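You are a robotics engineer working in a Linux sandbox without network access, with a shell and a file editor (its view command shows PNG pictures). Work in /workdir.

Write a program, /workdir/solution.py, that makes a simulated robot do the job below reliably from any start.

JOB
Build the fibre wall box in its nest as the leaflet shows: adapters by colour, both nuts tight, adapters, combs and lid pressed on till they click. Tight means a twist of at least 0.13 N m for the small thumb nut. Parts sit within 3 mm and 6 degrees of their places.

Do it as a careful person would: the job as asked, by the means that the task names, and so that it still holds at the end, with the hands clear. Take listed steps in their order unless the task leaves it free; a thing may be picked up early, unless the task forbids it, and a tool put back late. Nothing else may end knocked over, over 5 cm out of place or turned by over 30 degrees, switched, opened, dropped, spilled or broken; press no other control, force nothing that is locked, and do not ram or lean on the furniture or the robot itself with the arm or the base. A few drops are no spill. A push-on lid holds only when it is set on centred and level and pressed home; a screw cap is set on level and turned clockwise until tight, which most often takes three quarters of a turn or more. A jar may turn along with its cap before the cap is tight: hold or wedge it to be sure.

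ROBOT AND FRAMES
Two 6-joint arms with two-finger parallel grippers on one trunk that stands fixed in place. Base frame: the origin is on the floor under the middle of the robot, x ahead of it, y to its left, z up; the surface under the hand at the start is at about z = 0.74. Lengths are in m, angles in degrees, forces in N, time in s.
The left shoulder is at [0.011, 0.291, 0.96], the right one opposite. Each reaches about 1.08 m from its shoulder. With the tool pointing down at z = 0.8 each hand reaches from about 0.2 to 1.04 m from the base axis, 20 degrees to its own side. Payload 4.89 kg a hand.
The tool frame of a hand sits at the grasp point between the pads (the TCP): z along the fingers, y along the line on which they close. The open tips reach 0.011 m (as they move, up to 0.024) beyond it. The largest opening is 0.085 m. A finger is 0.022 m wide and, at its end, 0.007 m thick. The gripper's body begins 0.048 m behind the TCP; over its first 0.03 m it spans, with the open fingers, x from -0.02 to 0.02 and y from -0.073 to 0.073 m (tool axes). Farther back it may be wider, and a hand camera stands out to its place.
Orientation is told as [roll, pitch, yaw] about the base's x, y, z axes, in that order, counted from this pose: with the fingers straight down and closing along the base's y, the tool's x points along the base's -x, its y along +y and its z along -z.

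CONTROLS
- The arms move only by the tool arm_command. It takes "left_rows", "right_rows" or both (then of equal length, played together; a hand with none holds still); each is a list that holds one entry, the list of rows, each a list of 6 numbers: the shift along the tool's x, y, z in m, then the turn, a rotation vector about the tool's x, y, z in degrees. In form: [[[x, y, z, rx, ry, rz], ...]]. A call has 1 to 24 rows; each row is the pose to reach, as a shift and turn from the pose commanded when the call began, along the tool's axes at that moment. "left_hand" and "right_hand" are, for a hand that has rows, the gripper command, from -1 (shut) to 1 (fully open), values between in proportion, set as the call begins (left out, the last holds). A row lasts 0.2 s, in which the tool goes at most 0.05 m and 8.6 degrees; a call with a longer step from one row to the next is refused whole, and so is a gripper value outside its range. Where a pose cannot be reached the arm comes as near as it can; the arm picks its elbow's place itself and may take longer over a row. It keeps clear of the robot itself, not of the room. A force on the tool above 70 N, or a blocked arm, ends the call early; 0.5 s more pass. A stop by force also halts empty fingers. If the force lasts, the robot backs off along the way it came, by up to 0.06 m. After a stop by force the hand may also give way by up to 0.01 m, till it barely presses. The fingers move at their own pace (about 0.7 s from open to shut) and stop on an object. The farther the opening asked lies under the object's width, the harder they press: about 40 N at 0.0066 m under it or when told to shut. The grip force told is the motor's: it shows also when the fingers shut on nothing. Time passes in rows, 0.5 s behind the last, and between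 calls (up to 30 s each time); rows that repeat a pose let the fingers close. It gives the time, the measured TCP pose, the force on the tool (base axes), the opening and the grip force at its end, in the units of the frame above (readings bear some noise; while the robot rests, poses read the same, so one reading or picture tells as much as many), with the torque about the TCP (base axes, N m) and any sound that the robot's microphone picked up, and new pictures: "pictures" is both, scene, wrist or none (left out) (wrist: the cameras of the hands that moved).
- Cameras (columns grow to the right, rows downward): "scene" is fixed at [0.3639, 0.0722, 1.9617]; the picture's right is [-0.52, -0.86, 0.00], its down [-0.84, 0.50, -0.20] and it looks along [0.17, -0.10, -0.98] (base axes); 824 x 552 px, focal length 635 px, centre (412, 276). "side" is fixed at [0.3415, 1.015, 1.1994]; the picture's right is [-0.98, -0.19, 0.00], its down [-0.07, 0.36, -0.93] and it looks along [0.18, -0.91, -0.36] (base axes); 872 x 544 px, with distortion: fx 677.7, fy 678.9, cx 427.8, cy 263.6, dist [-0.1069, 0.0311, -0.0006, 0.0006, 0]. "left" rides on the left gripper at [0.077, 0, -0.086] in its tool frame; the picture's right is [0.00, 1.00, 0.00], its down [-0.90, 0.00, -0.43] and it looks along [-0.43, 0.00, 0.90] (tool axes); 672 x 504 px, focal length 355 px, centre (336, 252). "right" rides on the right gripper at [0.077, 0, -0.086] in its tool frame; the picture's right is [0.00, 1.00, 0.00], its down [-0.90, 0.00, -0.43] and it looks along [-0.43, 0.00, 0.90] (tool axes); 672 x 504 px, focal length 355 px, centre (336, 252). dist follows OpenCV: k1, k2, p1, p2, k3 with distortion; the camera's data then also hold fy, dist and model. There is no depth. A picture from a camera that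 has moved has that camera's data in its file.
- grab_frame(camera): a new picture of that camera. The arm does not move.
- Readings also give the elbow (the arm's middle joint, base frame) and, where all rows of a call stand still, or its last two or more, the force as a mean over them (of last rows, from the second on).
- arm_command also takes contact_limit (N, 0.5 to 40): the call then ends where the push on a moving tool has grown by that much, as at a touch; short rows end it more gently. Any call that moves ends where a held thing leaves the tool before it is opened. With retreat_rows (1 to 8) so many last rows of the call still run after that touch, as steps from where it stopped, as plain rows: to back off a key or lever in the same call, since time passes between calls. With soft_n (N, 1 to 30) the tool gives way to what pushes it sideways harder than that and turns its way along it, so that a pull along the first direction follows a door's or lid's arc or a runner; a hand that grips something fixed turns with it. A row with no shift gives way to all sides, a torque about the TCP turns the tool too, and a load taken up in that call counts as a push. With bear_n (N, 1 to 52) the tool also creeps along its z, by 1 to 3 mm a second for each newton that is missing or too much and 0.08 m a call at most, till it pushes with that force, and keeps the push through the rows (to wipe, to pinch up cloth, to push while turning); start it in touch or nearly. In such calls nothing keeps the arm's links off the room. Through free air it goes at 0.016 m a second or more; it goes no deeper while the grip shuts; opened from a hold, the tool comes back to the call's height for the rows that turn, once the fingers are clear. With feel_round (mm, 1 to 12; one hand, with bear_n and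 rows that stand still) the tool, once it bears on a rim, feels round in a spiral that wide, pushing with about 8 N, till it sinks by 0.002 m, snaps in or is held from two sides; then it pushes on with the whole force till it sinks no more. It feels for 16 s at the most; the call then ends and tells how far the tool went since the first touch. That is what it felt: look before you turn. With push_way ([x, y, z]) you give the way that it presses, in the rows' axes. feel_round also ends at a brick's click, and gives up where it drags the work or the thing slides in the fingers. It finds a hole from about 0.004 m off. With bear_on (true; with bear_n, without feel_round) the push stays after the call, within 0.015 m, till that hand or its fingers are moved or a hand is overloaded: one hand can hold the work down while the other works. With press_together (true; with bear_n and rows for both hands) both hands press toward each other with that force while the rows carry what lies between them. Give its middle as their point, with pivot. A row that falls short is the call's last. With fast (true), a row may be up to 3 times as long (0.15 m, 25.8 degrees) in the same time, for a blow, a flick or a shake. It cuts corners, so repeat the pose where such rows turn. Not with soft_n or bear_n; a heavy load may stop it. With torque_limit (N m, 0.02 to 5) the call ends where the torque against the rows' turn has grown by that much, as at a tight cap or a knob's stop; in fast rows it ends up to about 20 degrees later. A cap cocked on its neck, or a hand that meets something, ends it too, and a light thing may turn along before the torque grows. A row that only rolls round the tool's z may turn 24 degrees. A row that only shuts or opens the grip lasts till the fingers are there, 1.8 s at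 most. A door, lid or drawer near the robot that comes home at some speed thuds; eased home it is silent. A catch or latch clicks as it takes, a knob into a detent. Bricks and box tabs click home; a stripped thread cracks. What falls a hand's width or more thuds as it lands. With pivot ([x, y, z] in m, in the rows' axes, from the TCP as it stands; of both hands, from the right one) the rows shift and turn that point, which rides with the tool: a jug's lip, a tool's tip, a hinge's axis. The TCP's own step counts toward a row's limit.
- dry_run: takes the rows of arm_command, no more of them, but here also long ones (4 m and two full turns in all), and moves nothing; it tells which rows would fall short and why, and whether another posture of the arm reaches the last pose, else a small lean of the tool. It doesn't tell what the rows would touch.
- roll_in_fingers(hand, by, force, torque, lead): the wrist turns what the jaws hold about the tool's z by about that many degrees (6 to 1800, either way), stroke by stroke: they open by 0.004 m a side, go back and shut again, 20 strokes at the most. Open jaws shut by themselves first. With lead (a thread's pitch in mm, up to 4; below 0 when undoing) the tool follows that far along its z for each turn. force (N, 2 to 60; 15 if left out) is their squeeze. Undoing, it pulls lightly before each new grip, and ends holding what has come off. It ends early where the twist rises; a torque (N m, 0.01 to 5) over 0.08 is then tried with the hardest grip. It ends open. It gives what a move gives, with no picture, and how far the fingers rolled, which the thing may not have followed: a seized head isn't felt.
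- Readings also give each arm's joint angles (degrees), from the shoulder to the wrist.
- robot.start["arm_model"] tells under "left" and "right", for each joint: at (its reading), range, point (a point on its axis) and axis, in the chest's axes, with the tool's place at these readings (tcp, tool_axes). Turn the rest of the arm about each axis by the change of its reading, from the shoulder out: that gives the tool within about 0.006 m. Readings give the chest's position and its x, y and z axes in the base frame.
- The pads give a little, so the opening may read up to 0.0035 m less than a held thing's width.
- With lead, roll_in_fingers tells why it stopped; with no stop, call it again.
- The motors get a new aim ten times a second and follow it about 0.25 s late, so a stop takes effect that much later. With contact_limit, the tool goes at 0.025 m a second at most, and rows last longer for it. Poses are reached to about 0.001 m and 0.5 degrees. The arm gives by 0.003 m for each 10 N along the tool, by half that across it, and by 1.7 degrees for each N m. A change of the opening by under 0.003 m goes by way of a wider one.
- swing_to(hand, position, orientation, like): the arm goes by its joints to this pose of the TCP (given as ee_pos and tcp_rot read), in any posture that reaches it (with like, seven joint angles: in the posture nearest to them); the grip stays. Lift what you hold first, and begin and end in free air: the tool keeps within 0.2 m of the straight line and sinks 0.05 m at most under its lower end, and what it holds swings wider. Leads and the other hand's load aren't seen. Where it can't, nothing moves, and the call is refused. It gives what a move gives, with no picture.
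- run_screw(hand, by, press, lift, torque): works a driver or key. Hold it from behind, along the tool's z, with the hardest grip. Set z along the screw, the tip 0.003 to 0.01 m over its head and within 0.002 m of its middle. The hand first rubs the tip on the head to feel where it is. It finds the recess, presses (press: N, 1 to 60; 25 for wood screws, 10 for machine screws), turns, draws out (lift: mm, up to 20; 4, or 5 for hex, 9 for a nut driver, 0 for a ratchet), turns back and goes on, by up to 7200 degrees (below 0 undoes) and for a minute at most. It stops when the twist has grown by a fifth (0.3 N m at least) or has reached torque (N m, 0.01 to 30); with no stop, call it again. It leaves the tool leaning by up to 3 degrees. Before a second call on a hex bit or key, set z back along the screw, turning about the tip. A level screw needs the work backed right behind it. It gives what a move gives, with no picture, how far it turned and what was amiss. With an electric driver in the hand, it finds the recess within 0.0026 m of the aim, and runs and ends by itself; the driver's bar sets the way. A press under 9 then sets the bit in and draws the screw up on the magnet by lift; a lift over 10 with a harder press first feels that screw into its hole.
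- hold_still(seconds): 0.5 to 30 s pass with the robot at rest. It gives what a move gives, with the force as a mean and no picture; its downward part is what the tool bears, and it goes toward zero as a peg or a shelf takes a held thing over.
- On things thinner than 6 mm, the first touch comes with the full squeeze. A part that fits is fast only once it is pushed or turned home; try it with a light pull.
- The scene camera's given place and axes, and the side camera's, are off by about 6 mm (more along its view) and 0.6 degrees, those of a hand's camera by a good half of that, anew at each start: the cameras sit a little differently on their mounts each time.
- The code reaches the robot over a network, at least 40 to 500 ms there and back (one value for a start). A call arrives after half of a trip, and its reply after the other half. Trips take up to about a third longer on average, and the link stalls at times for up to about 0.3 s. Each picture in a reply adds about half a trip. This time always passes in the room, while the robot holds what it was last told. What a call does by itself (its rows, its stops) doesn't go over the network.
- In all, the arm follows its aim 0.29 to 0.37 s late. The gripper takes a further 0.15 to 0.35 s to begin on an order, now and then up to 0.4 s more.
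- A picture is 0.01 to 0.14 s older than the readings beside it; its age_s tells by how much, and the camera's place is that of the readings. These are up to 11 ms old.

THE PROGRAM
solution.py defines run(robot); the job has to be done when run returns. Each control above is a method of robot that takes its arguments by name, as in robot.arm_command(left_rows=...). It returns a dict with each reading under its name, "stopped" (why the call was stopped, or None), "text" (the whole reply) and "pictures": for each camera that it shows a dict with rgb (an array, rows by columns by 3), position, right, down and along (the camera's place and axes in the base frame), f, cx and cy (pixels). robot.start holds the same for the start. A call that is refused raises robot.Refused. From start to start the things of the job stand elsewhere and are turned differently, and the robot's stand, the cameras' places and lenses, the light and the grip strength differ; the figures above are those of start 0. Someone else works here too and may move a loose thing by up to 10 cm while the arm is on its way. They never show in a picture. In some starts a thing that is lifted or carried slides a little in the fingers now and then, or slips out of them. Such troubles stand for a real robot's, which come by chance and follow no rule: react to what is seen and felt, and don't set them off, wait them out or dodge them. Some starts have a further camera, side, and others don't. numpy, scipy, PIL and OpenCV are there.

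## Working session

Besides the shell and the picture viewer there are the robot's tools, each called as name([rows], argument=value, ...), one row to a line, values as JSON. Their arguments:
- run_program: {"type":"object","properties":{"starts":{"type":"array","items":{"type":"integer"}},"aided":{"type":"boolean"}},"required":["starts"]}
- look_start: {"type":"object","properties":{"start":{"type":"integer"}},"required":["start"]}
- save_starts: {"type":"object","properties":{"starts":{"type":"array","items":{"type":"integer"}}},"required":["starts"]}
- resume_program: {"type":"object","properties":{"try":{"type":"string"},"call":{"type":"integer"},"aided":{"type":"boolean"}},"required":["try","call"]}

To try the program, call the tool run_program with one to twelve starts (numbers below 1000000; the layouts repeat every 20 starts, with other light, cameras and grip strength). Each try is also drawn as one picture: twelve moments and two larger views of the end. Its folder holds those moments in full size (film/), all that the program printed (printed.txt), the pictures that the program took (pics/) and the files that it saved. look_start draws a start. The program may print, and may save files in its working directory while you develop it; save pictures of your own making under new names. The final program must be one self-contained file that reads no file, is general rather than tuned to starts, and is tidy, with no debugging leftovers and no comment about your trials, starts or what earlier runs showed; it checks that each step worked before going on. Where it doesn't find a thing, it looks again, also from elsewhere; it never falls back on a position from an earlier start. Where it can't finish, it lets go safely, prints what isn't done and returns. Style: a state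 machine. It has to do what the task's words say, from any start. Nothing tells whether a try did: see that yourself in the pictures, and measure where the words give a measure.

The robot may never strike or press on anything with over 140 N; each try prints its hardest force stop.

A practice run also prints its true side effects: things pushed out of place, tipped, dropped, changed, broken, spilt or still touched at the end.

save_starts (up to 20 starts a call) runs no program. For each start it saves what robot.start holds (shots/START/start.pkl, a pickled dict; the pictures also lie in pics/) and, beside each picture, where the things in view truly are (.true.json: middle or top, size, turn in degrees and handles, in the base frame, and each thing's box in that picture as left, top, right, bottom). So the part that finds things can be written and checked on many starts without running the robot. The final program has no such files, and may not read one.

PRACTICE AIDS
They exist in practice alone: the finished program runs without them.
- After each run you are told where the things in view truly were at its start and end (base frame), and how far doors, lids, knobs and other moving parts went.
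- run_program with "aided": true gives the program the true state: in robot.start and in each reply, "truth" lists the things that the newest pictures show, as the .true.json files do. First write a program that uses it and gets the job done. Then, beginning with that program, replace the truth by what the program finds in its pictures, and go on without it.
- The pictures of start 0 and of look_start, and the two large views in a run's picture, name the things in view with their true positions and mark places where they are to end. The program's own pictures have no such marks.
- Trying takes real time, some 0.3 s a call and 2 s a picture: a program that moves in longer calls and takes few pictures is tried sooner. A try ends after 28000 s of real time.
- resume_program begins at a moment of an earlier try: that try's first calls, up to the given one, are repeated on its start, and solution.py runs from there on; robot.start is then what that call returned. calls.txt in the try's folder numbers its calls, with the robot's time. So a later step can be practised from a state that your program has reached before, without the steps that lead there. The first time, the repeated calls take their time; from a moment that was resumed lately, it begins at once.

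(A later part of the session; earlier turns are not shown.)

```bash
cd /workdir && sed -n 1,520p src/f_job.py
```

```text
# ---------------------------------------------------------------- the job

SURVEY_STATIONS = ((780, -18), (690, 0), (470, 0))
SURVEY_LANES = (280, 170, 350)
NUT_FREE, NUT_HELD_LIGHTLY = 23.0, 13.5
NUT_TURNS = 4.5
NUT_TWISTS = (0.18, 0.17, 0.16, 0.15, 0.14)
SIDE_STEPS = ((0, 0), (0.7, 0.5), (-0.7, -0.5), (0.7, -0.7), (-0.7, 0.7), (1.5, 0), (-1.5, 0), (0, 1.5), (0, -1.5))
ATTEMPTS_PER_STEP = 45


class State(Enum):
    SURVEY = auto()
    APPROACH = auto()
    SEARCH = auto()
    GRASP = auto()
    CARRY = auto()
    SET_ASIDE = auto()
    INSERT = auto()
    PRESS = auto()
    SCREW = auto()
    RELEASE = auto()
    CHECK = auto()
    RECOVER = auto()
    INSPECT = auto()
    RESUME = auto()
    LEAVE = auto()
    DONE = auto()


class Job:
    """The state machine. Each state is a method of its name that returns the next state."""

    def __init__(self, robot):
        self.robot = robot
        self.arms = [Arm(robot, "left"), Arm(robot, "right")]
        self.scene = self.grasp_plan = self.grasp_view = self.held = self.seat = self.failed_state = None
        self.surveys = self.searches = self.attempts = 0
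        self.failed_grasps = []

    @property
    def arm(self):
        return self.arms[0]

    @property
    def to_do(self):
        return STEPS[len(self.scene.fitted) if self.scene else 0:]

    @property
    def step(self):
        return self.to_do[0]

    def work(self):
        state = State.SURVEY
        while state is not State.DONE:
            self.attempts += state in (State.APPROACH, State.RECOVER)
            try:
                if self.attempts > ATTEMPTS_PER_STEP and state is not State.LEAVE:
                    raise Impasse("too many attempts at one step")
                state = getattr(self, state.name.lower())()
            except (Setback, self.robot.Refused, ValueError, cv2.error) as why:
                print(f"Setback in {state.name}: {why}")
                self.failed_state, state = state, State.DONE if state is State.LEAVE else State.RECOVER
            except Impasse as why:
                print(f"Can't go on: {why}")
                state = State.DONE if state is State.LEAVE else State.LEAVE
        print("Not done: " + ", ".join(s.name for s in self.to_do) if self.to_do else "The box is built.")

    # ---- moving and looking

    def route(self, goal):
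        """The way for the working hand, with what it holds, over everything in the scene, or None."""
        width = round(self.arm.opening)
        if not self.held:
            return plan_route(self.scene, self.arm, goal, hand_points(WIDE_OPEN, width), 50)
        points = np.vstack([hand_points(width, width), self.held(body_points(self.step.kind))])
        return plan_route(self.scene, self.arm, goal, points, 14)

    def travel(self, goal, opening=None):
        rows = self.route(goal)
        if rows is None:
            raise Setback("no free way for the arm")
        self.arm.follow(rows, opening)

    def take_over(self, arm):
        """Makes this arm the working one and puts the other to rest."""
        if arm is not self.arm:
            self.travel(self.arm.rest, WIDE_OPEN)
            self.arms.reverse()

    def note(self, arm, view):
        self.scene.update(Chart(view, arm.bench_tone, arm.box.p[2]))

    def sweep(self):
        """Pictures of the whole bench from both hands, each time from other places."""
        lane = SURVEY_LANES[self.surveys % len(SURVEY_LANES)]
        self.surveys += 1
        views = {}
        for arm in self.arms:
            views[arm] = []
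            for x, pitch in SURVEY_STATIONS:
                arm.move(tool_pose((x, lane * arm.side, arm.rest.p[2]), 0, (0, pitch)), WIDE_OPEN)
                views[arm].append(arm.look())
            arm.move(arm.rest)
        return views

    def look_along(self, start, end):
        """Pictures of the ground between two points, from both sides."""
        views = []
        for share, side in ((0.75, 1), (0.75, -1), (0.25, -1), (0.25, 1)):
            spot = np.r_[(start + share * (end - start))[:2], self.scene.box.p[2]]
            pose = plan_vantage(self.scene, self.arm, spot, side * (45 + 60 * share) + 10 * self.searches)
            if pose and self.route(pose):
                self.travel(pose, WIDE_OPEN)
                views.append(self.arm.look())
        return views

    def look_at_seat(self):
        spot = self.arm.box(self.step.seat.p)
        return self.look_along(spot, spot)

    def measure_box(self, arm, nest):
        """Calibrates the arm's camera on the box. Returns whether the model fits the pictures."""
        views = []
        for place, yaw, lean in (((-10, 0, 150), 0, (0, 0)), ((-30, 0, 110), 0, (0, -25)),
                                 ((-20, -30, 85), -90, (0, 0)), ((-20, 30, 85), 90, (0, 0)),
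                                 ((-20, 0, 110), 90 * arm.side, (-22 * arm.side, 0))):
            arm.move(tool_pose(nest(place), yaw + nest.yaw, lean))
            views.append(arm.look())
        arm.rise(60)
        arm.move(arm.rest)
        arm.box = calibrate(views, arm.bench_tone, nest)
        return arm.box is not None

    def pinpoint(self, part, view):
        """Fits a loose part's pose to a close picture. Returns whether it is really there."""
        kind, others = part.kind, self.scene.things(self.arm.box, without=part)
        turns = (0, -12, 12, -25, 25) if kind.size[0] < 40 and not kind.round else (0,)
        pose, support = max((fit_edges([view], kind.shape, part.pose.nudged((0, 0, 0, 0, 0, yaw)),
                                       kind.free_axes, (9, 6, 4, 3, 2, 1.5), others) for yaw in turns),
                            key=itemgetter(1))
        if support < 0.55:
            return False
        part.pose = pose
        return True

    def in_fingers(self, view):
        """The pose of the part that the fingers have just shut on, in the tool frame."""
        plan, kind, tool = self.grasp_plan, self.step.kind, view.tool
        if not plan.direct:
            return plan.grip.held
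        place = tool @ plan.grip.held
        length = np.r_[tool.r[:2, 0], 0] / np.linalg.norm(tool.r[:2, 0])
        place.p += length * ((plan.part.pose.p - place.p) @ length)
        place.p[2] = plan.part.pose.p[2]
        axes = np.r_[length, 0, 0, 0][None]
        if kind.knob:
            place.r, axes = plan.part.pose.r, FLAT_AXES
        fitted, support = max((fit_edges([view], kind.shape, place.shifted(*shift * length), axes, (3, 2, 1.5),
                                         self.scene.things(self.arm.box)) for shift in (0, -1.5, 1.5)),
                              key=lambda fit: fit[1] - 0.05 * np.linalg.norm(fit[0].p - place.p))
        return tool.inv() @ (fitted if support > 0.5 else place)

    def is_seated(self, views):
        kind, seat = self.step.kind, self.arm.box @ self.step.seat
        found, support = fit_edges(views, kind.shape, seat, kind.free_axes, (6, 4, 3, 2, 1.5),
                                   self.scene.things(self.arm.box))
        return support > 0.45 and np.linalg.norm(found.p - seat.p) < 2.5 and found.angle_to(seat) < 5

    def holds_part(self):
        grip = self.grasp_plan.grip
        return grip.width - 4 < self.arm.opening < grip.span + 2

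    def let_go(self):
        """Opens and lifts the hand, and notes where the part was left."""
        if self.held:
            self.scene.lose(self.step.kind, self.arm.tool @ self.held)
        self.arm.grip(self.arm.opening + 9)
        self.held = None
        self.arm.rise(self.step.kind.viewing_height)

    def put_down(self):
        """Lowers the held part until it rests on something, and lets go."""
        arm = self.arm
        bottom = (arm.aim @ self.held)(body_points(self.step.kind))[:, 2].min()
        arm.lower(arm.aim.shifted(dz=arm.box.p[2] - 6 - bottom), 5, pace=3)
        self.let_go()

    # ---- states

    def survey(self):
        """Finds the nest, calibrates both hand cameras on it and lists the loose parts."""
        if self.surveys == len(SURVEY_LANES):
            raise Impasse("the box in its nest is not to be found")
        views = self.sweep()
        for arm in self.arms:
            arm.bench_tone = bench_tone(views[arm])
        nest = find_nest(views, {arm: arm.bench_tone for arm in self.arms})
        if nest is None or not all(self.measure_box(arm, nest) for arm in self.arms):
            return State.SURVEY
        charts = [Chart(view, arm.bench_tone, arm.box.p[2]) for arm in self.arms for view in views[arm]]
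        self.scene = Scene(self.arm.box, Bench(charts, self.arm.box))
        for chart in charts:
            self.scene.update(chart)
        return State.APPROACH

    def missing(self):
        kinds = [step.kind for step in self.to_do]
        return [kind for kind in kinds if len(self.scene.parts(kind)) < kinds.count(kind)]

    def choose(self, parts):
        """The best grasp of one of these parts. A part that is astray is fetched first."""
        plans = [plan_grasp(self.scene, self.arms, self.step, part, Relief(self.scene, 1, part),
                            self.failed_grasps) for part in parts]
        if not any(plans):
            self.scene.forget(parts[0])
            raise Setback(f"no way to take hold of the {self.step.kind.name} where it seems to lie")
        return min(filter(None, plans), key=lambda plan: (not plan.part.astray, plan.cost))

    def approach(self):
        """Brings a hand over the next part and measures where it lies now."""
        kind = self.step.kind
        if self.missing() and self.searches < (2 if self.scene.parts(kind) else 7):
            return State.SEARCH
        if not self.scene.parts(kind):
            raise Impasse(f"no {kind.name} is to be found")
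        plan = self.choose(self.scene.parts(kind))
        self.take_over(plan.arm)
        self.travel(plan.tool.shifted(dz=kind.viewing_height), WIDE_OPEN)
        view = self.arm.look()
        self.note(self.arm, view)
        near = [p for p in self.scene.parts(kind) if np.linalg.norm(p.pose.p - plan.part.pose.p) < 12]
        if not near:
            raise Setback(f"the {kind.name} is not where it was")
        if not self.pinpoint(near[0], view):
            self.scene.forget(near[0])
            raise Setback(f"what looked like the {kind.name} does not fit its shape")
        self.grasp_plan, self.searches = self.choose(near[:1]), 0
        return State.GRASP

    def search(self):
        """Looks for a missing part: in turn closely where it went missing, and over the whole bench."""
        self.searches += 1
        if self.searches % 2:
            kind = self.missing()[0]
            trail = self.scene.next_trail(kind)
            self.take_over(max(self.arms, key=lambda arm: arm.side * np.mean(trail, 0)[1] + 100 * (arm is self.arm)))
            views = {self.arm: self.look_along(*trail)}
            part = views[self.arm] and Hunt(views[self.arm], self.arm.bench_tone, kind,
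                                            self.scene).find(trail, least_merit=0.36 - 0.015 * self.searches)
            if part:
                self.scene.loose.append(part)
        else:
            self.travel(self.arm.rest, WIDE_OPEN)
            views = self.sweep()
        for arm in views:
            for view in views[arm]:
                self.note(arm, view)
        return State.APPROACH

    def grasp(self):
        """Closes on the part and notes how it sits in the fingers."""
        plan = self.grasp_plan
        self.take_over(plan.arm)
        arm, above = self.arm, plan.tool.shifted(dz=50)
        if arm.aim.angle_to(above) > 10 or np.hypot(*(arm.aim.p - above.p)[:2]) > 12:
            self.travel(above)
        self.scene.forget(plan.part)
        self.failed_grasps.append(plan.tool)
        arm.move(above, plan.grip.opening)
        arm.descend(plan.tool)
        self.grasp_view = arm.look(opening=0)
        if not self.holds_part():
            raise Setback(f"the fingers closed to {arm.opening:.0f} mm, not on the {plan.part.kind.name}")
        self.failed_grasps.pop()
        self.held, arm.clicked = self.in_fingers(self.grasp_view), False
        return State.CARRY if plan.direct else State.SET_ASIDE

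    def carry(self):
        """Takes the part over its seat and makes sure that it has not slid."""
        self.seat = seat_pose(self.scene, self.arm, self.step, self.held)
        if self.seat is None:
            return State.SET_ASIDE
        self.travel(self.seat.shifted(dz=self.step.entry + 10))
        view = self.arm.look()
        if not self.holds_part():
            raise Setback("the part is no longer in the fingers")
        if has_slid(self.grasp_view, view, self.step.kind.shape, self.held):
            raise Setback("the part has slid in the fingers")
        return State.INSERT

    def set_aside(self):
        """Lays the held part on free bench, to take it anew. After a mishap it must be found again."""
        plan, kind = self.grasp_plan, self.step.kind
        places = spare_places(self.scene, self.arms, self.step, plan.grip)
        place = next((place for place in places if self.route(place.shifted(dz=25))), self.grasp_view.tool)
        self.travel(place.shifted(dz=25))
        pose = place @ self.held
        self.put_down()
        if not (plan.direct or plan.part.astray):
            self.scene.loose.append(Part(kind, Pose.flat(*pose.p[:2], self.arm.box.p[2], pose.yaw), np.inf))
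        return State.APPROACH

    def insert(self):
        """Lowers the part into its guides, trying a little to each side if it stands on them."""
        arm, step = self.arm, self.step
        for dx, dy in SIDE_STEPS:
            arm.move(self.seat.shifted(dx, dy, step.entry + 4))
            arm.lower(self.seat.shifted(dx, dy, -2), 10, pace=2)
            if arm.clicked:
                return State.RELEASE
            if not self.holds_part():
                raise Setback("the part is no longer in the fingers")
            gap = arm.tool.p[2] - self.seat.p[2]
            if step.kind is NUT and gap < step.standoff / 3:
                self.held = NUT.turned_over(self.held)
                raise Setback("the nut slides down its stud, so it seems to be upside down")
            if gap < step.standoff + 1.6:
                return State.SCREW if step.kind is NUT else State.RELEASE
            arm.move(arm.aim.shifted(dz=self.seat.p[2] + step.entry + 4 - arm.aim.p[2]), stride=10)
        raise Setback(f"{step.name} does not go into its seat")

    def screw(self):
        """Runs the nut down in long strokes with a light grip, then tightens it to a set twist."""
        arm, seat = self.arm, self.arm.box @ self.step.seat
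        self.scene.lose(NUT, seat.shifted(dz=self.step.standoff))
        self.held = None
        stud, height, turns = seat.p[:2], arm.tool.p[2], 0.0
        for _ in range(11):
            arm.grip(NUT_FREE)
            arm.roll(stud, height, 135)
            arm.grip(NUT_HELD_LIGHTLY)
            if arm.opening < NUT_HELD_LIGHTLY + 1.5:
                raise Setback("the nut is not on its stud")
            stopped = arm.roll(stud, max(height - 0.75 * THREAD_PITCH, self.seat.p[2]), -135, torque_limit=0.06)
            stroke = (135 - arm.roll_angle) / 360
            turns, height = turns + stroke, max(height - stroke * THREAD_PITCH, self.seat.p[2])
            if stopped and turns > NUT_TURNS:
                break
        for twist in NUT_TWISTS if turns > NUT_TURNS else ():
            arm.grip(NUT_FREE)
            arm.roll(stud, height, 0)
            if arm.tighten(twist):
                print(f"{self.step.name}: tightened to {twist} N m after {turns:.1f} turns")
                return State.RELEASE
        self.let_go()
        raise Impasse(f"{self.step.name} does not come down tight")

    def release(self):
        self.let_go()
        return State.PRESS if self.step.click_force and not self.arm.clicked else State.CHECK

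    def press(self):
        """Pushes on the part's top with the finger tips, a little harder each time, until it clicks."""
        arm, step = self.arm, self.step
        opening = (step.kind.knob or step.kind.size[1]) - 15
        top = Pose((arm.box @ step.seat)((0, 0, step.kind.size[2] + tip_reach(opening))), self.seat.r)
        arm.move(top.shifted(dz=12), opening)
        arm.lower(top.shifted(dz=-2), 6)
        for _ in range(12):
            if arm.clicked or arm.force[2] > step.click_force:
                break
            arm.send([arm.aim.shifted(dz=-dz) for dz in (1.5, 3, 3, 3)])
        arm.send([top.shifted(dz=12)] * 2)
        arm.move(self.seat.shifted(dz=step.kind.viewing_height), stride=20)
        if not arm.clicked:
            self.scene.lose(step.kind, step.kind.turned_over(arm.box @ step.seat))
            raise Setback(f"{step.name} does not click and may be upside down")
        return State.CHECK

    def check(self):
        """Looks whether the part sits in its place, and if in doubt again from the sides."""
        step = self.step
        if not (self.is_seated([self.arm.look(WIDE_OPEN)]) or self.is_seated(self.look_at_seat())):
            raise (Impasse if step.standoff else Setback)(f"{step.name} does not sit in its place")
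        self.scene.fitted.append(step)
        self.attempts, self.failed_grasps = 0, []
        return State.APPROACH if self.to_do else State.LEAVE

    def recover(self):
        """Gets the hand free and empty after a setback."""
        arm = self.arm
        if self.scene is None:
            return State.SURVEY
        if self.held and self.holds_part():
            if self.failed_state is not State.SET_ASIDE:
                arm.rise(15)
                return State.SET_ASIDE
            self.put_down()
            return State.APPROACH
        slipped_over_box = self.held and np.hypot(*(arm.tool.p - arm.box.p)[:2]) < 200
        if self.held:
            self.scene.lose(self.step.kind, arm.tool @ self.held, since=self.grasp_view.tool)
        self.held = None
        arm.grip(arm.opening + 9)
        arm.rise(30)
        return State.INSPECT if slipped_over_box else State.APPROACH

    def inspect(self):
        """Looks whether a part that slipped has fallen into its own guides. If askew, it is taken anew."""
        arm, step, kind = self.arm, self.step, self.step.kind
        seat, body = arm.box @ step.seat, body_points(kind)
        resting = seat.shifted(dz=step.standoff * (not arm.clicked))
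        pose, support = fit_edges(self.look_at_seat(), kind.shape, resting, np.eye(6), (4, 3, 2, 1.5),
                                  self.scene.things(arm.box))
        if support < 0.65 or pose.p[2] < seat.p[2] - 2:
            return State.APPROACH
        self.seat = seat_pose(self.scene, arm, step, grips(kind, 0)[0].held)
        if self.seat and np.linalg.norm(pose(body) - resting(body), axis=1).max() < 2.5:
            return State.RESUME
        self.scene.loose.append(Part(kind, pose, np.inf, astray=True))
        return State.APPROACH

    def resume(self):
        """Goes on with a part that has fallen straight into its guides, as if it had been set there."""
        arm, step = self.arm, self.step
        self.travel(self.seat.shifted(dz=step.kind.viewing_height))
        if step.kind is not NUT:
            return State.PRESS if step.click_force and not arm.clicked else State.CHECK
        arm.grip(NUT_FREE + 6)
        arm.descend(self.seat.shifted(dz=step.standoff))
        return State.SCREW

    def leave(self):
        """Puts down what is held and takes the hands clear."""
        if self.held:
            self.put_down()
        if self.scene:
            self.travel(self.arm.rest, WIDE_OPEN)
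        return State.DONE


def run(robot):
    Job(robot).work()
```

```bash
cd /workdir && cat src/a_geom.py
```

```text
"""Builds the fibre wall box in its nest, part by part in the leaflet's order.

The hand cameras survey the bench and are calibrated on the box, whose shape is known like those of
the parts. The state machine Job then takes each part through

    APPROACH -> GRASP -> CARRY -> INSERT -> (SCREW) -> RELEASE -> (PRESS) -> CHECK.

A part that can't be fitted as it is held goes to SET_ASIDE and is taken anew. One that is missing
is looked for in SEARCH. A failed check leads to RECOVER, and LEAVE ends with the hands clear.

Lengths are in mm and angles in degrees; Arm and View convert from the robot's metres.
"""

from dataclasses import dataclass
from enum import Enum, auto
from functools import cache
from heapq import merge
from itertools import product
from operator import itemgetter

import cv2
import numpy as np
from scipy import ndimage
from scipy.spatial.transform import Rotation


# ---------------------------------------------------------------- geometry

def turn(degrees):
    """Rotation matrix of a rotation vector given in degrees."""
    return Rotation.from_rotvec(np.asarray(degrees, float), degrees=True).as_matrix()


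def wrap(angle, period=360.0):
    return (angle + period / 2) % period - period / 2


def grown(mask, radius):
    disc = cv2.getStructuringElement(cv2.MORPH_ELLIPSE, (2 * radius + 1,) * 2)
    return cv2.dilate(mask.astype(np.uint8), disc) > 0


class Pose:
    """A rigid placement: position in mm and a rotation matrix."""

    def __init__(self, p=(0, 0, 0), r=None):
        self.p = np.array(p, float)
        self.r = np.eye(3) if r is None else np.array(r, float)

    @staticmethod
    def flat(x, y, z, yaw=0.0):
        return Pose((x, y, z), turn((0, 0, yaw)))

    def __matmul__(self, other):
        return Pose(self.p + self.r @ other.p, self.r @ other.r)

    def __call__(self, points):
        return np.asarray(points, float) @ self.r.T + self.p

    def inv(self):
        return Pose(-self.r.T @ self.p, self.r.T)

    def shifted(self, dx=0.0, dy=0.0, dz=0.0):
        return Pose(self.p + (dx, dy, dz), self.r)

    def nudged(self, step):
        """Shifted by step[:3] and turned about its own origin by step[3:], in parent axes."""
        return Pose(self.p + step[:3], turn(step[3:]) @ self.r)

    def angle_to(self, other):
        return float(np.degrees(Rotation.from_matrix(self.r.T @ other.r).magnitude()))

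    @property
    def yaw(self):
        """Heading of the y axis, counted from the parent's y axis."""
        return float(np.degrees(np.arctan2(-self.r[0, 1], self.r[1, 1])))

    @property
    def tilt(self):
        return float(np.degrees(np.arccos(min(1.0, abs(self.r[2, 2])))))


def block(x, y, size_x, size_y, z0, z1):
    return (x - size_x / 2, y - size_y / 2, z0, x + size_x / 2, y + size_y / 2, z1)


def frame(x, y, size_x, size_y, wall, z0, z1):
    """Four walls with the given outer size."""
    return ([block(x + s * (size_x - wall) / 2, y, wall, size_y, z0, z1) for s in (-1, 1)]
            + [block(x, y + s * (size_y - wall) / 2, size_x, wall, z0, z1) for s in (-1, 1)])


class Shape:
    """A solid of axis-parallel blocks and upright cylinders (x, y, radius, z0, z1).

    Rings (x, y, radius, z) and lines (start, end) are further edges on its surface.
    """

    def __init__(self, blocks=(), cylinders=(), rings=(), lines=(), spacing=1.5):
        self.blocks = np.array(blocks, float).reshape(-1, 6)
        self.cylinders = np.array(cylinders, float).reshape(-1, 5)
        self.spacing = spacing
        points, tangents = [np.zeros((0, 3))], [np.zeros((0, 3))]

        def add_line(start, end):
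            length = np.linalg.norm(end - start)
            count = int(length / max(spacing, np.sqrt(length * spacing / 25)))
            if count:
                share = (np.arange(count) + 0.75) / (count + 0.5)
                points.append(start + share[:, None] * (end - start))
                tangents.append(np.tile((end - start) / length, (count, 1)))

        def add_ring(x, y, radius, z):
            a = np.linspace(0, 2 * np.pi, max(16, int(2 * np.pi * radius / spacing)), endpoint=False)
            points.append(np.stack([x + radius * np.cos(a), y + radius * np.sin(a), 0 * a + z], 1))
            tangents.append(np.stack([-np.sin(a), np.cos(a), 0 * a], 1))

        for b in self.blocks:
            for axis in range(3):
                for pick in ((0, 0), (0, 3), (3, 0), (3, 3)):
                    start = b[:3].copy()
                    for other, side in zip(((axis + 1) % 3, (axis + 2) % 3), pick):
                        start[other] = b[other + side]
                    end = start.copy()
                    end[axis] = b[axis + 3]
                    add_line(start, end)
        for x, y, radius, z0, z1 in self.cylinders:
            add_ring(x, y, radius, z0)
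            add_ring(x, y, radius, z1)
        p, t = np.vstack(points), np.vstack(tangents)
        u = np.cross(t, np.where(abs(t[:, 2:]) > 0.5, [1.0, 0, 0], [0, 0, 1.0]))
        v = np.cross(t, u)
        filled = sum(self.contains(p + 0.1 * (a * u + b * v)).astype(int)
                     for a in (-1, 1) for b in (-1, 1))
        points, tangents = [p[filled == 1]], [t[filled == 1]]
        for ring in rings:
            add_ring(*ring)
        for start, end in lines:
            add_line(np.array(start, float), np.array(end, float))
        self.points, self.tangents = np.vstack(points), np.vstack(tangents)
        self.hulls = self.convex_pieces()
        corners = np.vstack(self.hulls)
        self.low, self.high = corners.min(0), corners.max(0)

    def convex_pieces(self):
        """Corner points of each convex piece."""
        pieces = [np.array([[b[i], b[j], b[k]] for i in (0, 3) for j in (1, 4) for k in (2, 5)])
                  for b in self.blocks]
        a = np.linspace(0, 2 * np.pi, 24, endpoint=False)
        for x, y, radius, z0, z1 in self.cylinders:
            pieces.append(np.vstack([np.stack([x + radius * np.cos(a), y + radius * np.sin(a),
                                               0 * a + z], 1) for z in (z0, z1)]))
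        return pieces

    def contains(self, p):
        q, c = p[:, None], self.cylinders
        in_block = ((q > self.blocks[:, :3]) & (q < self.blocks[:, 3:])).all(2).any(1)
        in_cylinder = ((np.hypot(q[..., 0] - c[:, 0], q[..., 1] - c[:, 1]) < c[:, 2])
                       & (q[..., 2] > c[:, 3]) & (q[..., 2] < c[:, 4])).any(1)
        return in_block | in_cylinder

    def hides(self, p, eye, grow=-0.05):
        """Which of the points p lie behind this solid, seen from eye."""
        d = p - eye
        d[abs(d) < 1e-9] = 1e-9
        t0, t1 = [(corners - eye).T[..., None] / d.T[:, None]
                  for corners in (self.blocks[:, :3] - grow, self.blocks[:, 3:] + grow)]
        enter, leave = np.minimum(t0, t1).max(0), np.maximum(t0, t1).min(0)
        hidden = ((enter < leave) & (enter < 1) & (leave > 0)).any(0)
        for x, y, radius, z0, z1 in self.cylinders:
            e = eye[:2] - (x, y)
            a, b = (d[:, :2] ** 2).sum(1), d[:, :2] @ e
            root = np.sqrt(np.maximum(b * b - a * (e @ e - (radius + grow) ** 2), 0))
            t0, t1 = (z0 - grow - eye[2]) / d[:, 2], (z1 + grow - eye[2]) / d[:, 2]
            enter = np.maximum((-b - root) / a, np.minimum(t0, t1))
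            leave = np.minimum((-b + root) / a, np.maximum(t0, t1))
            hidden |= (enter < leave) & (enter < 1) & (leave > 0)
        return hidden

    def edges(self, eye):
        """Points and directions of the edges that can be seen from eye."""
        points, tangents = [self.points], [self.tangents]
        for x, y, radius, z0, z1 in self.cylinders:
            z = np.arange(z0 + 1, z1 - 0.9, self.spacing)
            away = eye[:2] - (x, y)
            spread = np.arccos(min(1.0, radius / max(np.hypot(*away), 1e-6)))
            for a in np.arctan2(away[1], away[0]) + np.array([-spread, spread]):
                points.append(np.stack([0 * z + x + radius * np.cos(a),
                                        0 * z + y + radius * np.sin(a), z], 1))
                tangents.append(np.tile([0.0, 0, 1], (len(z), 1)))
        p, t = np.vstack(points), np.vstack(tangents)
        seen = ~self.hides(p, eye)
        return p[seen], t[seen]


# ---------------------------------------------------------------- the hand and its pictures

DOWN = np.diag([-1.0, 1.0, -1.0])
OPENINGS = (0.0, 9.0, 17.0, 29.4, 42.3, 55.2, 68.6, 85.2)
GRIP_COMMANDS = (-1.0, -0.8, -0.6, -0.3, 0.0, 0.3, 0.6, 1.0)
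TIP_REACH = (24.0, 24.2, 24.2, 23.6, 22.0, 19.9, 16.7, 10.8)
WIDE_OPEN = OPENINGS[-1]
FINGER_WIDTH = 22.0


def tip_reach(opening):
    """How far the finger tips stand beyond the TCP at this opening."""
    return float(np.interp(opening, OPENINGS, TIP_REACH))


def hand_shape(opening):
    """What of the gripper stands in its own camera's view, in the tool frame."""
    tip, half = tip_reach(opening), opening / 2
    blocks = [block(0, 0, 36, 76, -80, -49)]
    for s in (-1, 1):
        blocks += [block(0, s * (half + 3.75), 22, 7.5, tip - 38, tip),
                   block(0, s * (half + 7), 15, 12, tip - 42, tip - 12),
                   block(0, s * (half + 6), 22, 17, tip - 55, tip - 38)]
        for share in np.linspace(0, 1, 5):
            blocks += [block(0, s * np.interp(share, (0, 1), (half + 17, 44 + 0.4 * half)), 25, 14,
                             -70, np.interp(share, (0, 1), (tip - 39, -38))),
                       block(0, s * np.interp(share, (0, 1), (half + 6, 13)), 36, 13,
                             -70, np.interp(share, (0, 1), (tip - 48, -55)))]
    return Shape(blocks, spacing=1000)


class View:
    """A picture with its camera. A hand's picture also knows the tool and its mount error."""

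    def __init__(self, picture, mount_error=None, opening=0.0, tool=None):
        self.rgb = np.ascontiguousarray(picture["rgb"])
        self.image = cv2.GaussianBlur(self.rgb.astype(np.float32), (0, 0), 0.6)
        axes = np.stack([picture["right"], picture["down"], picture["along"]], 1)
        self.told = Pose(np.asarray(picture["position"]) * 1000, Rotation.from_matrix(axes).as_matrix())
        self.focal = np.array([picture["f"], picture.get("fy", picture["f"])], float)
        self.centre = np.array([picture["cx"], picture["cy"]], float) - 0.5
        self.dist = np.array(picture["dist"], float) if "dist" in picture else None
        self.mount_error = mount_error
        self.opening = opening
        self.hand = None if mount_error is None else hand_shape(opening)
        self.tool = tool

    @property
    def camera(self):
        return self.told if self.mount_error is None else self.told @ Pose().nudged(self.mount_error)

    def project(self, points):
        c = self.camera.inv()(points)
        xy = c[..., :2] / np.maximum(c[..., 2:], 1.0)
        if self.dist is not None:
            r2 = np.minimum((xy ** 2).sum(-1, keepdims=True), 1.5)
            xy = xy * (1 + self.dist[0] * r2 + self.dist[1] * r2 ** 2)
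        return xy * self.focal + self.centre

    def on_plane(self, pixels, z):
        """The points at height z that these pixels show."""
        xy = seen = (np.asarray(pixels, float) - self.centre) / self.focal
        if self.dist is not None:
            for _ in range(5):
                r2 = (xy ** 2).sum(-1, keepdims=True)
                xy = seen / (1 + self.dist[0] * r2 + self.dist[1] * r2 ** 2)
        camera = self.camera
        ray = np.concatenate([xy, np.ones_like(xy[..., :1])], -1) @ camera.r.T
        return camera.p + ray * ((z - camera.p[2]) / np.minimum(ray[..., 2:], -1e-3))

    def shows(self, points, margin=4):
        """Which points are inside the picture and not behind the hand."""
        uv = self.project(points)
        size = np.array(self.rgb.shape[1::-1])
        inside = ((uv > margin) & (uv < size - 1 - margin)).all(1)
        if self.hand is not None:
            to_tool = self.tool.inv()
            inside &= ~self.hand.hides(to_tool(points), to_tool(self.camera.p), grow=0.9)
        return inside

    def cover(self, shape, pose):
        """Mask of the pixels that the shape covers."""
        mask = np.zeros(self.rgb.shape[:2], np.uint8)
        for hull in shape.hulls:
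            corners = np.clip(self.project(pose(hull)), -20000, 20000)
            cv2.fillConvexPoly(mask, cv2.convexHull(np.int32(np.round(corners * 8))), 1, shift=3)
        return mask > 0

    def clear(self):
        """Mask of the pixels that the hand leaves free."""
        return ~grown(self.cover(self.hand, self.tool), 4)

    def colours(self, pixels):
        uv = np.asarray(pixels, np.float32)
        flat = uv.reshape(len(uv), -1, 2)
        found = cv2.remap(self.image, flat[..., 0], flat[..., 1], cv2.INTER_LINEAR,
                          borderMode=cv2.BORDER_REPLICATE)
        return found.reshape(uv.shape[:-1] + (3,))

    def outline(self, shape, pose, others=()):
        """The shape's edges in sight: points in its own frame, pixels and pixel normals."""
        eye = self.camera.p
        p, t = shape.edges(pose.inv()(eye))
        world = pose(p)
        keep = self.shows(world)
        for other, place in others:
            back = place.inv()
            keep &= ~other.hides(back(world), back(eye), grow=0.3)
        uv = self.project(world)
        along = self.project(pose(p + t)) - uv
        length = np.linalg.norm(along, axis=1)
        keep &= length > 0.35 * self.focal[0] / np.linalg.norm(world - eye, axis=1)
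        along = along[keep] / length[keep, None]
        return p[keep], uv[keep], along[:, ::-1] * (1, -1)

    def find_edges(self, uv, normals, reach):
        """Offset to the nearest strong edge along each normal, and that edge's contrast."""
        steps = np.arange(-reach - 1, reach + 1.01, 0.5)
        across = normals[:, ::-1] * (1, -1)
        pixels = uv[:, None] + steps[:, None] * normals[:, None]
        profile = sum(self.colours(pixels + s * across[:, None]) for s in (-1, 0, 1)) / 3
        slope = np.linalg.norm(profile[:, 2:] - profile[:, :-2], axis=2)
        before, here, after = slope[:, :-2], slope[:, 1:-1], slope[:, 2:]
        at = steps[2:-2]
        merit = np.where((here >= before) & (here > after), np.sqrt(here), 0)
        merit = merit * np.exp(-0.8 * (at / reach) ** 2)
        rows, best = np.arange(len(uv)), merit.argmax(1)
        a, b, c = before[rows, best], here[rows, best], after[rows, best]
        offset = at[best] + 0.25 * np.clip((a - c) / np.minimum(a - 2 * b + c, -1e-6), -1, 1)
        level = profile[rows, best + 2].mean(1)
        return offset, np.where(merit[rows, best] > 0, b / (level + 40), 0)
```

```bash
cd /workdir && cat src/b_model.py src/c2_find.py
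```

```text
# ---------------------------------------------------------------- the box and its parts

NOMINAL_BENCH_Z = 740.0
THREAD_PITCH = 0.8
CORNERS = [(sx, sy) for sx in (-1, 1) for sy in (-1, 1)]
NEST_MARKS = np.array([(85.9 * sx, 110.9 * sy, 14.0) for sx, sy in CORNERS])


def box_shape():
    """The nest with the empty box: origin on the bench, slots towards -x, studs towards +y."""
    blocks = [block(0, 0, 205.7, 255.7, 0, 5.6), block(0, 0, 169.9, 219.8, 5.6, 10),
              block(83.45, 0, 3, 210, 10, 23.3), block(-50, -48, 15.8, 96, 10, 15.8)]
    blocks += [block(0, s * 108.4, 160, 3, 10, 23.3) for s in (-1, 1)]
    blocks += [block(-83.45, (a + b) / 2, 3, b - a, 10, 23.3)
               for a, b in ((-105, 34), (50, 68), (84, 105))]
    for sx, sy in CORNERS:
        blocks += [block(sx * 91.1, sy * 108.05, 11.5, 27.5, 5.6, 15.6),
                   block(sx * 83.1, sy * 116.05, 27.5, 11.5, 5.6, 15.6)]
    cylinders = []
    for y in (-72, 72):
        cylinders += [(36, y, 5, 10, 24.7), (36, y, 3, 10, 45)]
    for y in (30, 88):
        cylinders += [(-50, y, 5.9, 10, 16), (-50, y, 2.5, 10, 33.6)]
    return Shape(blocks, cylinders)


BOX = box_shape()
NEST_CORNERS = Shape(BOX.blocks[-8:])
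BOX_FITTINGS = Shape([block(sx * 77, sy * 101.5, 10, 10, 10, 33) for sx, sy in CORNERS]
                     + [block(-50, -24 * i, 11, 10, 16, 25) for i in range(5)]
                     + frame(36, 0, 24.6, 84.6, 1.5, 10, 13.3),
                     [(36, y, 3, 45, 50) for y in (-72, 72)])


@dataclass(frozen=True, eq=False)
class Kind:
    """A sort of part. Its origin is under its middle, and it is gripped along its own y axis.

    A sided part has a top that looks unlike its bottom.
    """
    name: str
    shape: Shape
    paint: str
    tip_height: float
    round: bool = False
    knob: float = 0.0
    flange: bool = False
    sided: bool = False

    @property
    def size(self):
        return self.shape.high - self.shape.low

    @property
    def middle(self):
        return (self.shape.high + self.shape.low) / 2

    @property
    def viewing_height(self):
        """From how far above its grip the hand's camera has it well in view."""
        return max(50.0, 0.5 * self.size.max())

    @property
    def free_axes(self):
        """The shifts and turns in which it can be seen to move on a level surface."""
        return np.eye(6)[[0, 1] if self.round else [0, 1, 5]]

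    @property
    def tipping_angles(self):
        """By how much it may have tipped over after a fall."""
        return [0] if self.size[0] > 100 else [0, 90] + [180] * self.sided

    def turned_over(self, pose):
        return pose @ Pose((0, 0, self.size[2]), turn((180, 0, 0)))

    def likeliest(self, pose, top):
        """Of the poses that look alike, the one whose top faces most that way; if round, with y level."""
        if not self.sided and pose.r[:, 2] @ top < 0:
            pose = self.turned_over(pose)
        spin = np.degrees(np.arctan2(pose.r[2, 1], pose.r[2, 0])) if self.round else 0
        return pose @ Pose.flat(0, 0, 0, spin)

    def may_cover(self, area, cut_off):
        """Whether a patch of this area can hold such a part. Small parts must be in full view."""
        own = self.size[0] * self.size[1]
        return (0.35 * own < area < 6 * own and not cut_off) if own < 1000 else 0.55 * own < area < 4 * own


ADAPTER_WIDTH = 12.4
ADAPTER_SHAPE = Shape([block(0, 0, ADAPTER_WIDTH, 27.4, 0, 9.3), block(0, 0, 21.9, 2.9, 0, 9.3)], spacing=0.8)
GROMMET = Kind("grommet", Shape([block(0, s * 4.4, 22, 4.15, 0, 14) for s in (-1, 1)]
                                + [block(0, 0, 15, 10, 0, 14)], spacing=0.8), "grey", 3.0)
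BLUE_ADAPTER = Kind("blue adapter", ADAPTER_SHAPE, "blue", 1.5, flange=True)
GREEN_ADAPTER = Kind("green adapter", ADAPTER_SHAPE, "green", 1.5, flange=True)
BAR = Kind("clamp bar", Shape([block(0, 0, 73.8, 15.6, 0, 7.9)],
                              rings=[(s * 29, 0, 3.3, 7.9) for s in (-1, 1)]), "grey", 1.5)
NUT = Kind("thumb nut", Shape(cylinders=[(0, 0, 8.7, 2.7, 11), (0, 0, 7, 0, 12)],
                              rings=[(0, 0, 3.2, z) for z in (0, 12)], spacing=0.8),
           "yellow", 3.5, round=True, sided=True)
LABEL = [(25.2 * sx, 6.65 * sy, 13) for sx, sy in ((1, 1), (1, -1), (-1, -1), (-1, 1))]
SPLITTER = Kind("splitter", Shape([block(0, 0, 79.6, 19.7, 0, 13)], lines=zip(LABEL, np.roll(LABEL, 1, 0))),
                "grey", 5.0, sided=True)
SPOOL = Kind("spool", Shape(cylinders=[(0, 0, 21.95, 0, 1.8), (0, 0, 21.95, 12, 13.7),
                                       (0, 0, 18, 0, 13.7)], rings=[(0, 0, 5.4, 13.7)]),
             "yellow", 1.2, round=True)
CASSETTE = Kind("cassette", Shape([block(0, 0, 170.2, 56, 0, 2.6)] + frame(0, 0, 170.2, 56, 1.9, 0, 8.7),
                                  rings=[(s * 72, 0, 3.5, 2.6) for s in (-1, 1)]), "grey", 1.5, sided=True)
COMB = Kind("comb", Shape([block(0, 0, 29.8, 23.7, 0, 6.8)]
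                          + [block(4.66 * i, 0, 1.85, 23.7, 0, 10.8) for i in range(-3, 4)],
                          spacing=1.2), "orange", 3.5, sided=True)
COVER = Kind("cassette cover", Shape([block(0, 0, 170.2, 55.8, 0, 8.6)],
                                     rings=[(s * 72, 0, 3.5, 8.6) for s in (-1, 1)]), "grey", 1.5)
LID = Kind("lid", Shape([block(0, 0, 169.7, 220, 0, 30.1)], [(0, 0, 13.9, 30, 47)]), "grey", 32.0,
           knob=27.8, sided=True)
KINDS = (GROMMET, BLUE_ADAPTER, GREEN_ADAPTER, BAR, NUT, SPLITTER, SPOOL, CASSETTE, COMB, COVER, LID)


@dataclass(eq=False)
class Part:
    """A loose part. One that is astray does not lie upright on the bench."""
    kind: Kind
    pose: Pose
    seen_from: float = 0.0
    astray: bool = False

    def covers(self, other):
        """Whether the other part's middle lies on this one's ground."""
        return bool((abs(self.pose.inv()(other.pose.p)[:2]) < self.kind.size[:2] / 2 + 2).all())


@dataclass(frozen=True)
class Step:
    """One part of the leaflet and its seat in the box.

    Its guides begin at entry above the seat, and from standoff on it must be pressed or screwed.
    """
    name: str
    kind: Kind
    seat: Pose
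    entry: float
    standoff: float = 0.0
    click_force: float = 0.0


STEPS = (
    [Step(f"grommet {i + 1}", GROMMET, Pose.flat(-83.5, y, 10, 90), 14) for i, y in enumerate((42, 76))]
    + [Step(f"{kind.name} {i % 2 + 1}", kind, Pose.flat(-50, -12 - 24 * i, 16, 90), 10, 1.5, 24)
       for i, kind in enumerate((BLUE_ADAPTER, BLUE_ADAPTER, GREEN_ADAPTER, GREEN_ADAPTER))]
    + [Step("clamp bar", BAR, Pose.flat(-50, 59, 16, 90), 19)]
    + [Step(f"thumb nut {i + 1}", NUT, Pose.flat(-50, y, 24, 0), 11, 5) for i, y in enumerate((30, 88))]
    + [Step("splitter", SPLITTER, Pose.flat(36, 0, 10.2, 90), 7)]
    + [Step(f"spool {i + 1}", SPOOL, Pose.flat(36, y, 10, 90), 40) for i, y in enumerate((72, -72))]
    + [Step("cassette", CASSETTE, Pose.flat(36, 0, 25.2, 90), 25)]
    + [Step(f"comb {i + 1}", COMB, Pose.flat(36, y, 28.2, 0), 6, 1.0, 24) for i, y in enumerate((28, -28))]
    + [Step("cassette cover", COVER, Pose.flat(36, 0, 34.1, 90), 16),
       Step("lid", LID, Pose.flat(0, 0, 23.8, 0), 28, 2.0, 50)])


# ---------------------------------------------------------------- finding the parts

class Chart:
    """A picture laid out on a level plane, one cell to the mm, rows along x."""

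    def __init__(self, view, tone, z):
        self.view, self.z, self.eye = view, z, view.camera.p
        radius = 1.6 * (self.eye[2] - z)
        ground = view.on_plane(np.argwhere(view.clear()[::8, ::8])[:, ::-1] * 8, z)[:, :2]
        ground = ground[np.linalg.norm(ground - self.eye[:2], axis=1) < radius]
        self.corner = np.floor(ground.min(0)) - 10
        x, y = np.indices(np.int32(np.ptp(ground, axis=0) + 20)) + self.corner[:, None, None]
        uv = view.project(np.stack([x, y, 0 * x + z], -1)).astype(np.float32)
        relative = cv2.remap(tones(view) - np.float32(tone), uv, None, cv2.INTER_LINEAR)
        self.seen = cv2.remap(np.uint8(view.clear()), uv, None, cv2.INTER_NEAREST) > 0
        self.seen &= np.hypot(x - self.eye[0], y - self.eye[1]) < radius
        self.light = relative[..., 0]
        self.paints = paints(relative)
        glare_on_brass = (self.light > 0.2) & grown(self.paints["yellow"], 4)
        self.paints["yellow"] |= self.paints["grey"] & glare_on_brass
        self.taken = np.zeros_like(self.seen)

    def shadow(self, shape, pose, corner=None, size=None, cell=1):
        """The cells that the shape covers, on the whole chart or on a patch of it."""
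        corner = self.corner if corner is None else corner
        mask = np.zeros(size or self.seen.shape, np.uint8)
        for hull in shape.hulls:
            ray = pose(hull) - self.eye
            flat = self.eye + ray * (self.z - self.eye[2]) / np.minimum(ray[:, 2:], -10)
            cells = (flat[:, 1::-1] - corner[::-1]) / cell
            cv2.fillConvexPoly(mask, cv2.convexHull(np.int32(np.round(cells * 8))), 1, shift=3)
        return mask > 0

    def take(self, shape, pose):
        self.taken |= grown(self.shadow(shape, pose), 2)

    def lacks(self, part):
        """Whether bare bench shows where this part's top should be."""
        shape, raised = part.kind.shape, part.pose.shifted(dz=0.6 * part.kind.size[2])
        place = ~grown(~(self.shadow(shape, part.pose) & self.shadow(shape, raised)), 3)
        bare = np.sum(place & self.seen & self.paints["bench"])
        return bare > min(max(0.3 * place.sum(), 10), 900)

    def match(self, kind, cells):
        """The best place for this kind around some cells of its paint: score and pose."""
        cell = int(np.clip(kind.size[1] / 25, 1, 4))
        half = int((0.6 * np.hypot(*kind.size[:2]) + 1.3 * kind.size[2] + 8) / cell)
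        margin = half * cell
        low, high = cells.min(0) - margin, cells.max(0) + margin + 1
        middle = self.corner + np.round(cells.mean(0))
        rows, columns = np.ix_(*[np.arange(a, b, cell) for a, b in zip(low, high)])
        inside_chart = (rows >= 0) & (rows < len(self.seen)) & (columns >= 0) & (columns < len(self.seen.T))
        window = (rows % len(self.seen), columns % len(self.seen.T))
        known = np.float32(inside_chart & self.seen[window] & ~self.taken[window])
        painted, bare = [known * (2 * np.float32(self.paints[paint][window]) - 1)
                         for paint in (kind.paint, "bench")]
        bare += 0.7 * (inside_chart & self.taken[window])

        def best_at(yaw):
            body = self.shadow(kind.shape, Pose.flat(*middle, self.z, yaw), middle - margin,
                               (2 * half + 1,) * 2, cell)
            core, ring = ~grown(~body, 1), grown(body, 4) & ~grown(body, 2 if cell == 1 else 1)
            score = sum(cv2.matchTemplate(signed, np.float32(weights), cv2.TM_CCORR) for signed, weights in
                        ((painted, 0.35 * core / core.sum() + 0.15 * body / body.sum()),
                         (bare, 0.5 * ring / ring.sum())))
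            at = np.array(np.unravel_index(score.argmax(), score.shape))
            return float(score.max()), Pose.flat(*(self.corner + low + margin + at * cell), self.z, yaw)

        if kind.round:
            return best_at(0)
        best = max(map(best_at, range(0, 180, 15)), key=itemgetter(0))
        for step in (7, 3.5, 1.5) if best[0] > 0.35 else ():
            best = max(best, best_at(best[1].yaw - step), best_at(best[1].yaw + step), key=itemgetter(0))
        return best

    def shade_fits(self, kind, pose):
        """Tells the grey parts of like size apart by their brightness."""
        shadow = self.shadow(kind.shape, pose)
        light = self.light[shadow & self.seen]
        if kind in (CASSETTE, COVER):
            beside = grown(shadow, 12) & ~grown(shadow, 3) & self.seen & self.paints["bench"]
            return (np.percentile(light, 40) > 0.24 + np.median(self.light[beside])) == (kind is CASSETTE)
        if kind in (SPLITTER, BAR):
            label, ends = [np.median(self.view.colours(self.view.project(pose(
                [(s * x, y, kind.size[2]) for s in (-1, 1) for x in places for y in (-4, 0, 4)]))))
                for places in ((4, 10, 16, 21), (33, 35))]
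            return (label > 1.5 * ends and np.percentile(light, 25) < 0) == (kind is SPLITTER)
        return kind is not GROMMET or np.median(light) < -0.1

    def find_parts(self):
        """The parts that lie on the chart's plane outside the taken cells."""
        parts = []
        by_the_edge = grown(~self.seen, 4)
        for paint in ("grey", "yellow", "orange", "blue", "green"):
            mask = self.paints[paint] & self.seen & ~self.taken
            _, labels, stats, _ = cv2.connectedComponentsWithStats(np.uint8(~grown(~grown(mask, 1), 2)))
            for label in 1 + np.argsort(-stats[1:, 4]):
                left, top, width, height, _ = stats[label]
                cells = np.argwhere(labels[top:top + height, left:left + width] == label) + (top, left)
                cut_off = by_the_edge[tuple(cells.T)].any()
                while True:
                    cells = cells[~self.taken[tuple(cells.T)]]
                    found = [(*self.match(kind, cells), kind) for kind in KINDS
                             if kind.paint == paint and kind.may_cover(len(cells), cut_off)]
                    found = [f for f in found if f[0] > 0.68 and self.shade_fits(f[2], f[1])]
                    if not found:
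                        break
                    _, pose, kind = max(found, key=itemgetter(0))
                    parts.append(Part(kind, pose, np.linalg.norm(pose.p - self.eye)))
                    self.take(kind.shape, pose)
        return parts


class Leaflet:
    """The leaflet's tent: origin in the middle of its front foot, leaning back along x."""

    def __init__(self, pose, width):
        self.pose, self.half_width = pose, width / 2 + 6
        self.hulls = [np.array([(x, s * self.half_width, z) for s in (-1, 1)
                                for x, z in ((-2, 0), (148, 262), (300, 0))])]

    def heights(self, x, y):
        local = self.pose.inv()(np.stack([x, y, 0 * x], -1))
        return np.where(abs(local[..., 1]) < self.half_width, np.clip(1.8 * (local[..., 0] + 3), 0, 270), 0)


class Bench:
    """The bench top as the survey shows it, with the wall on its right and the leaflet on it."""

    CORNER, CELL, CELLS = np.array([150.0, -800.0]), 4, (300, 400)

    def __init__(self, charts, nest):
        x, y = np.indices(self.CELLS) * self.CELL + self.CORNER[:, None, None]
        blue = np.zeros(self.CELLS, bool)
        for chart in charts:
            blue |= ndimage.map_coordinates(chart.paints["bench"] & chart.seen,
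                                            [x - chart.corner[0], y - chart.corner[1]], order=0)
        labels, _ = ndimage.label(ndimage.binary_opening(blue))
        top = labels == 1 + np.bincount(labels.ravel())[1:].argmax()
        self.top = ndimage.binary_fill_holes(top)
        beside = top.any(1) & (abs(x[:, 0] - nest.p[0]) < 200)
        self.wall_y = float(np.median(np.where(top, y, np.inf).min(1)[beside]))
        self.leaflet = self.find_leaflet(y[0], np.where(top, x, 0).max(0), nest)

    def find_leaflet(self, y, end_x, nest):
        """Its foot is the straight line on which the blue ends behind the nest."""
        behind = (end_x > nest.p[0] + 100) & (end_x < nest.p[0] + 330) & (abs(y - nest.p[1]) < 400)
        lines = [(np.sum(behind & (abs(end_x + y * slope - level) < 3)), slope, level)
                 for slope in np.arange(-0.25, 0.25, 0.01) for level in nest.p[0] + np.arange(100, 330, 2)]
        count, slope, level = max(lines)
        if count < 30:
            return None
        foot = level - y * slope
        runs, _ = ndimage.label(~self.holds(np.stack([foot + 12, y], 1)))
        span = y[runs == np.bincount(runs[behind & (abs(end_x - foot) < 3)]).argmax()]
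        return Leaflet(Pose.flat(level - span.mean() * slope, span.mean(), nest.p[2],
                                 np.degrees(np.arctan(slope))), np.ptp(span) + self.CELL)

    def holds(self, points):
        """Which of these points are over the bench top."""
        return ndimage.map_coordinates(self.top, ((points[:, :2] - self.CORNER) / self.CELL).T, order=0)
```

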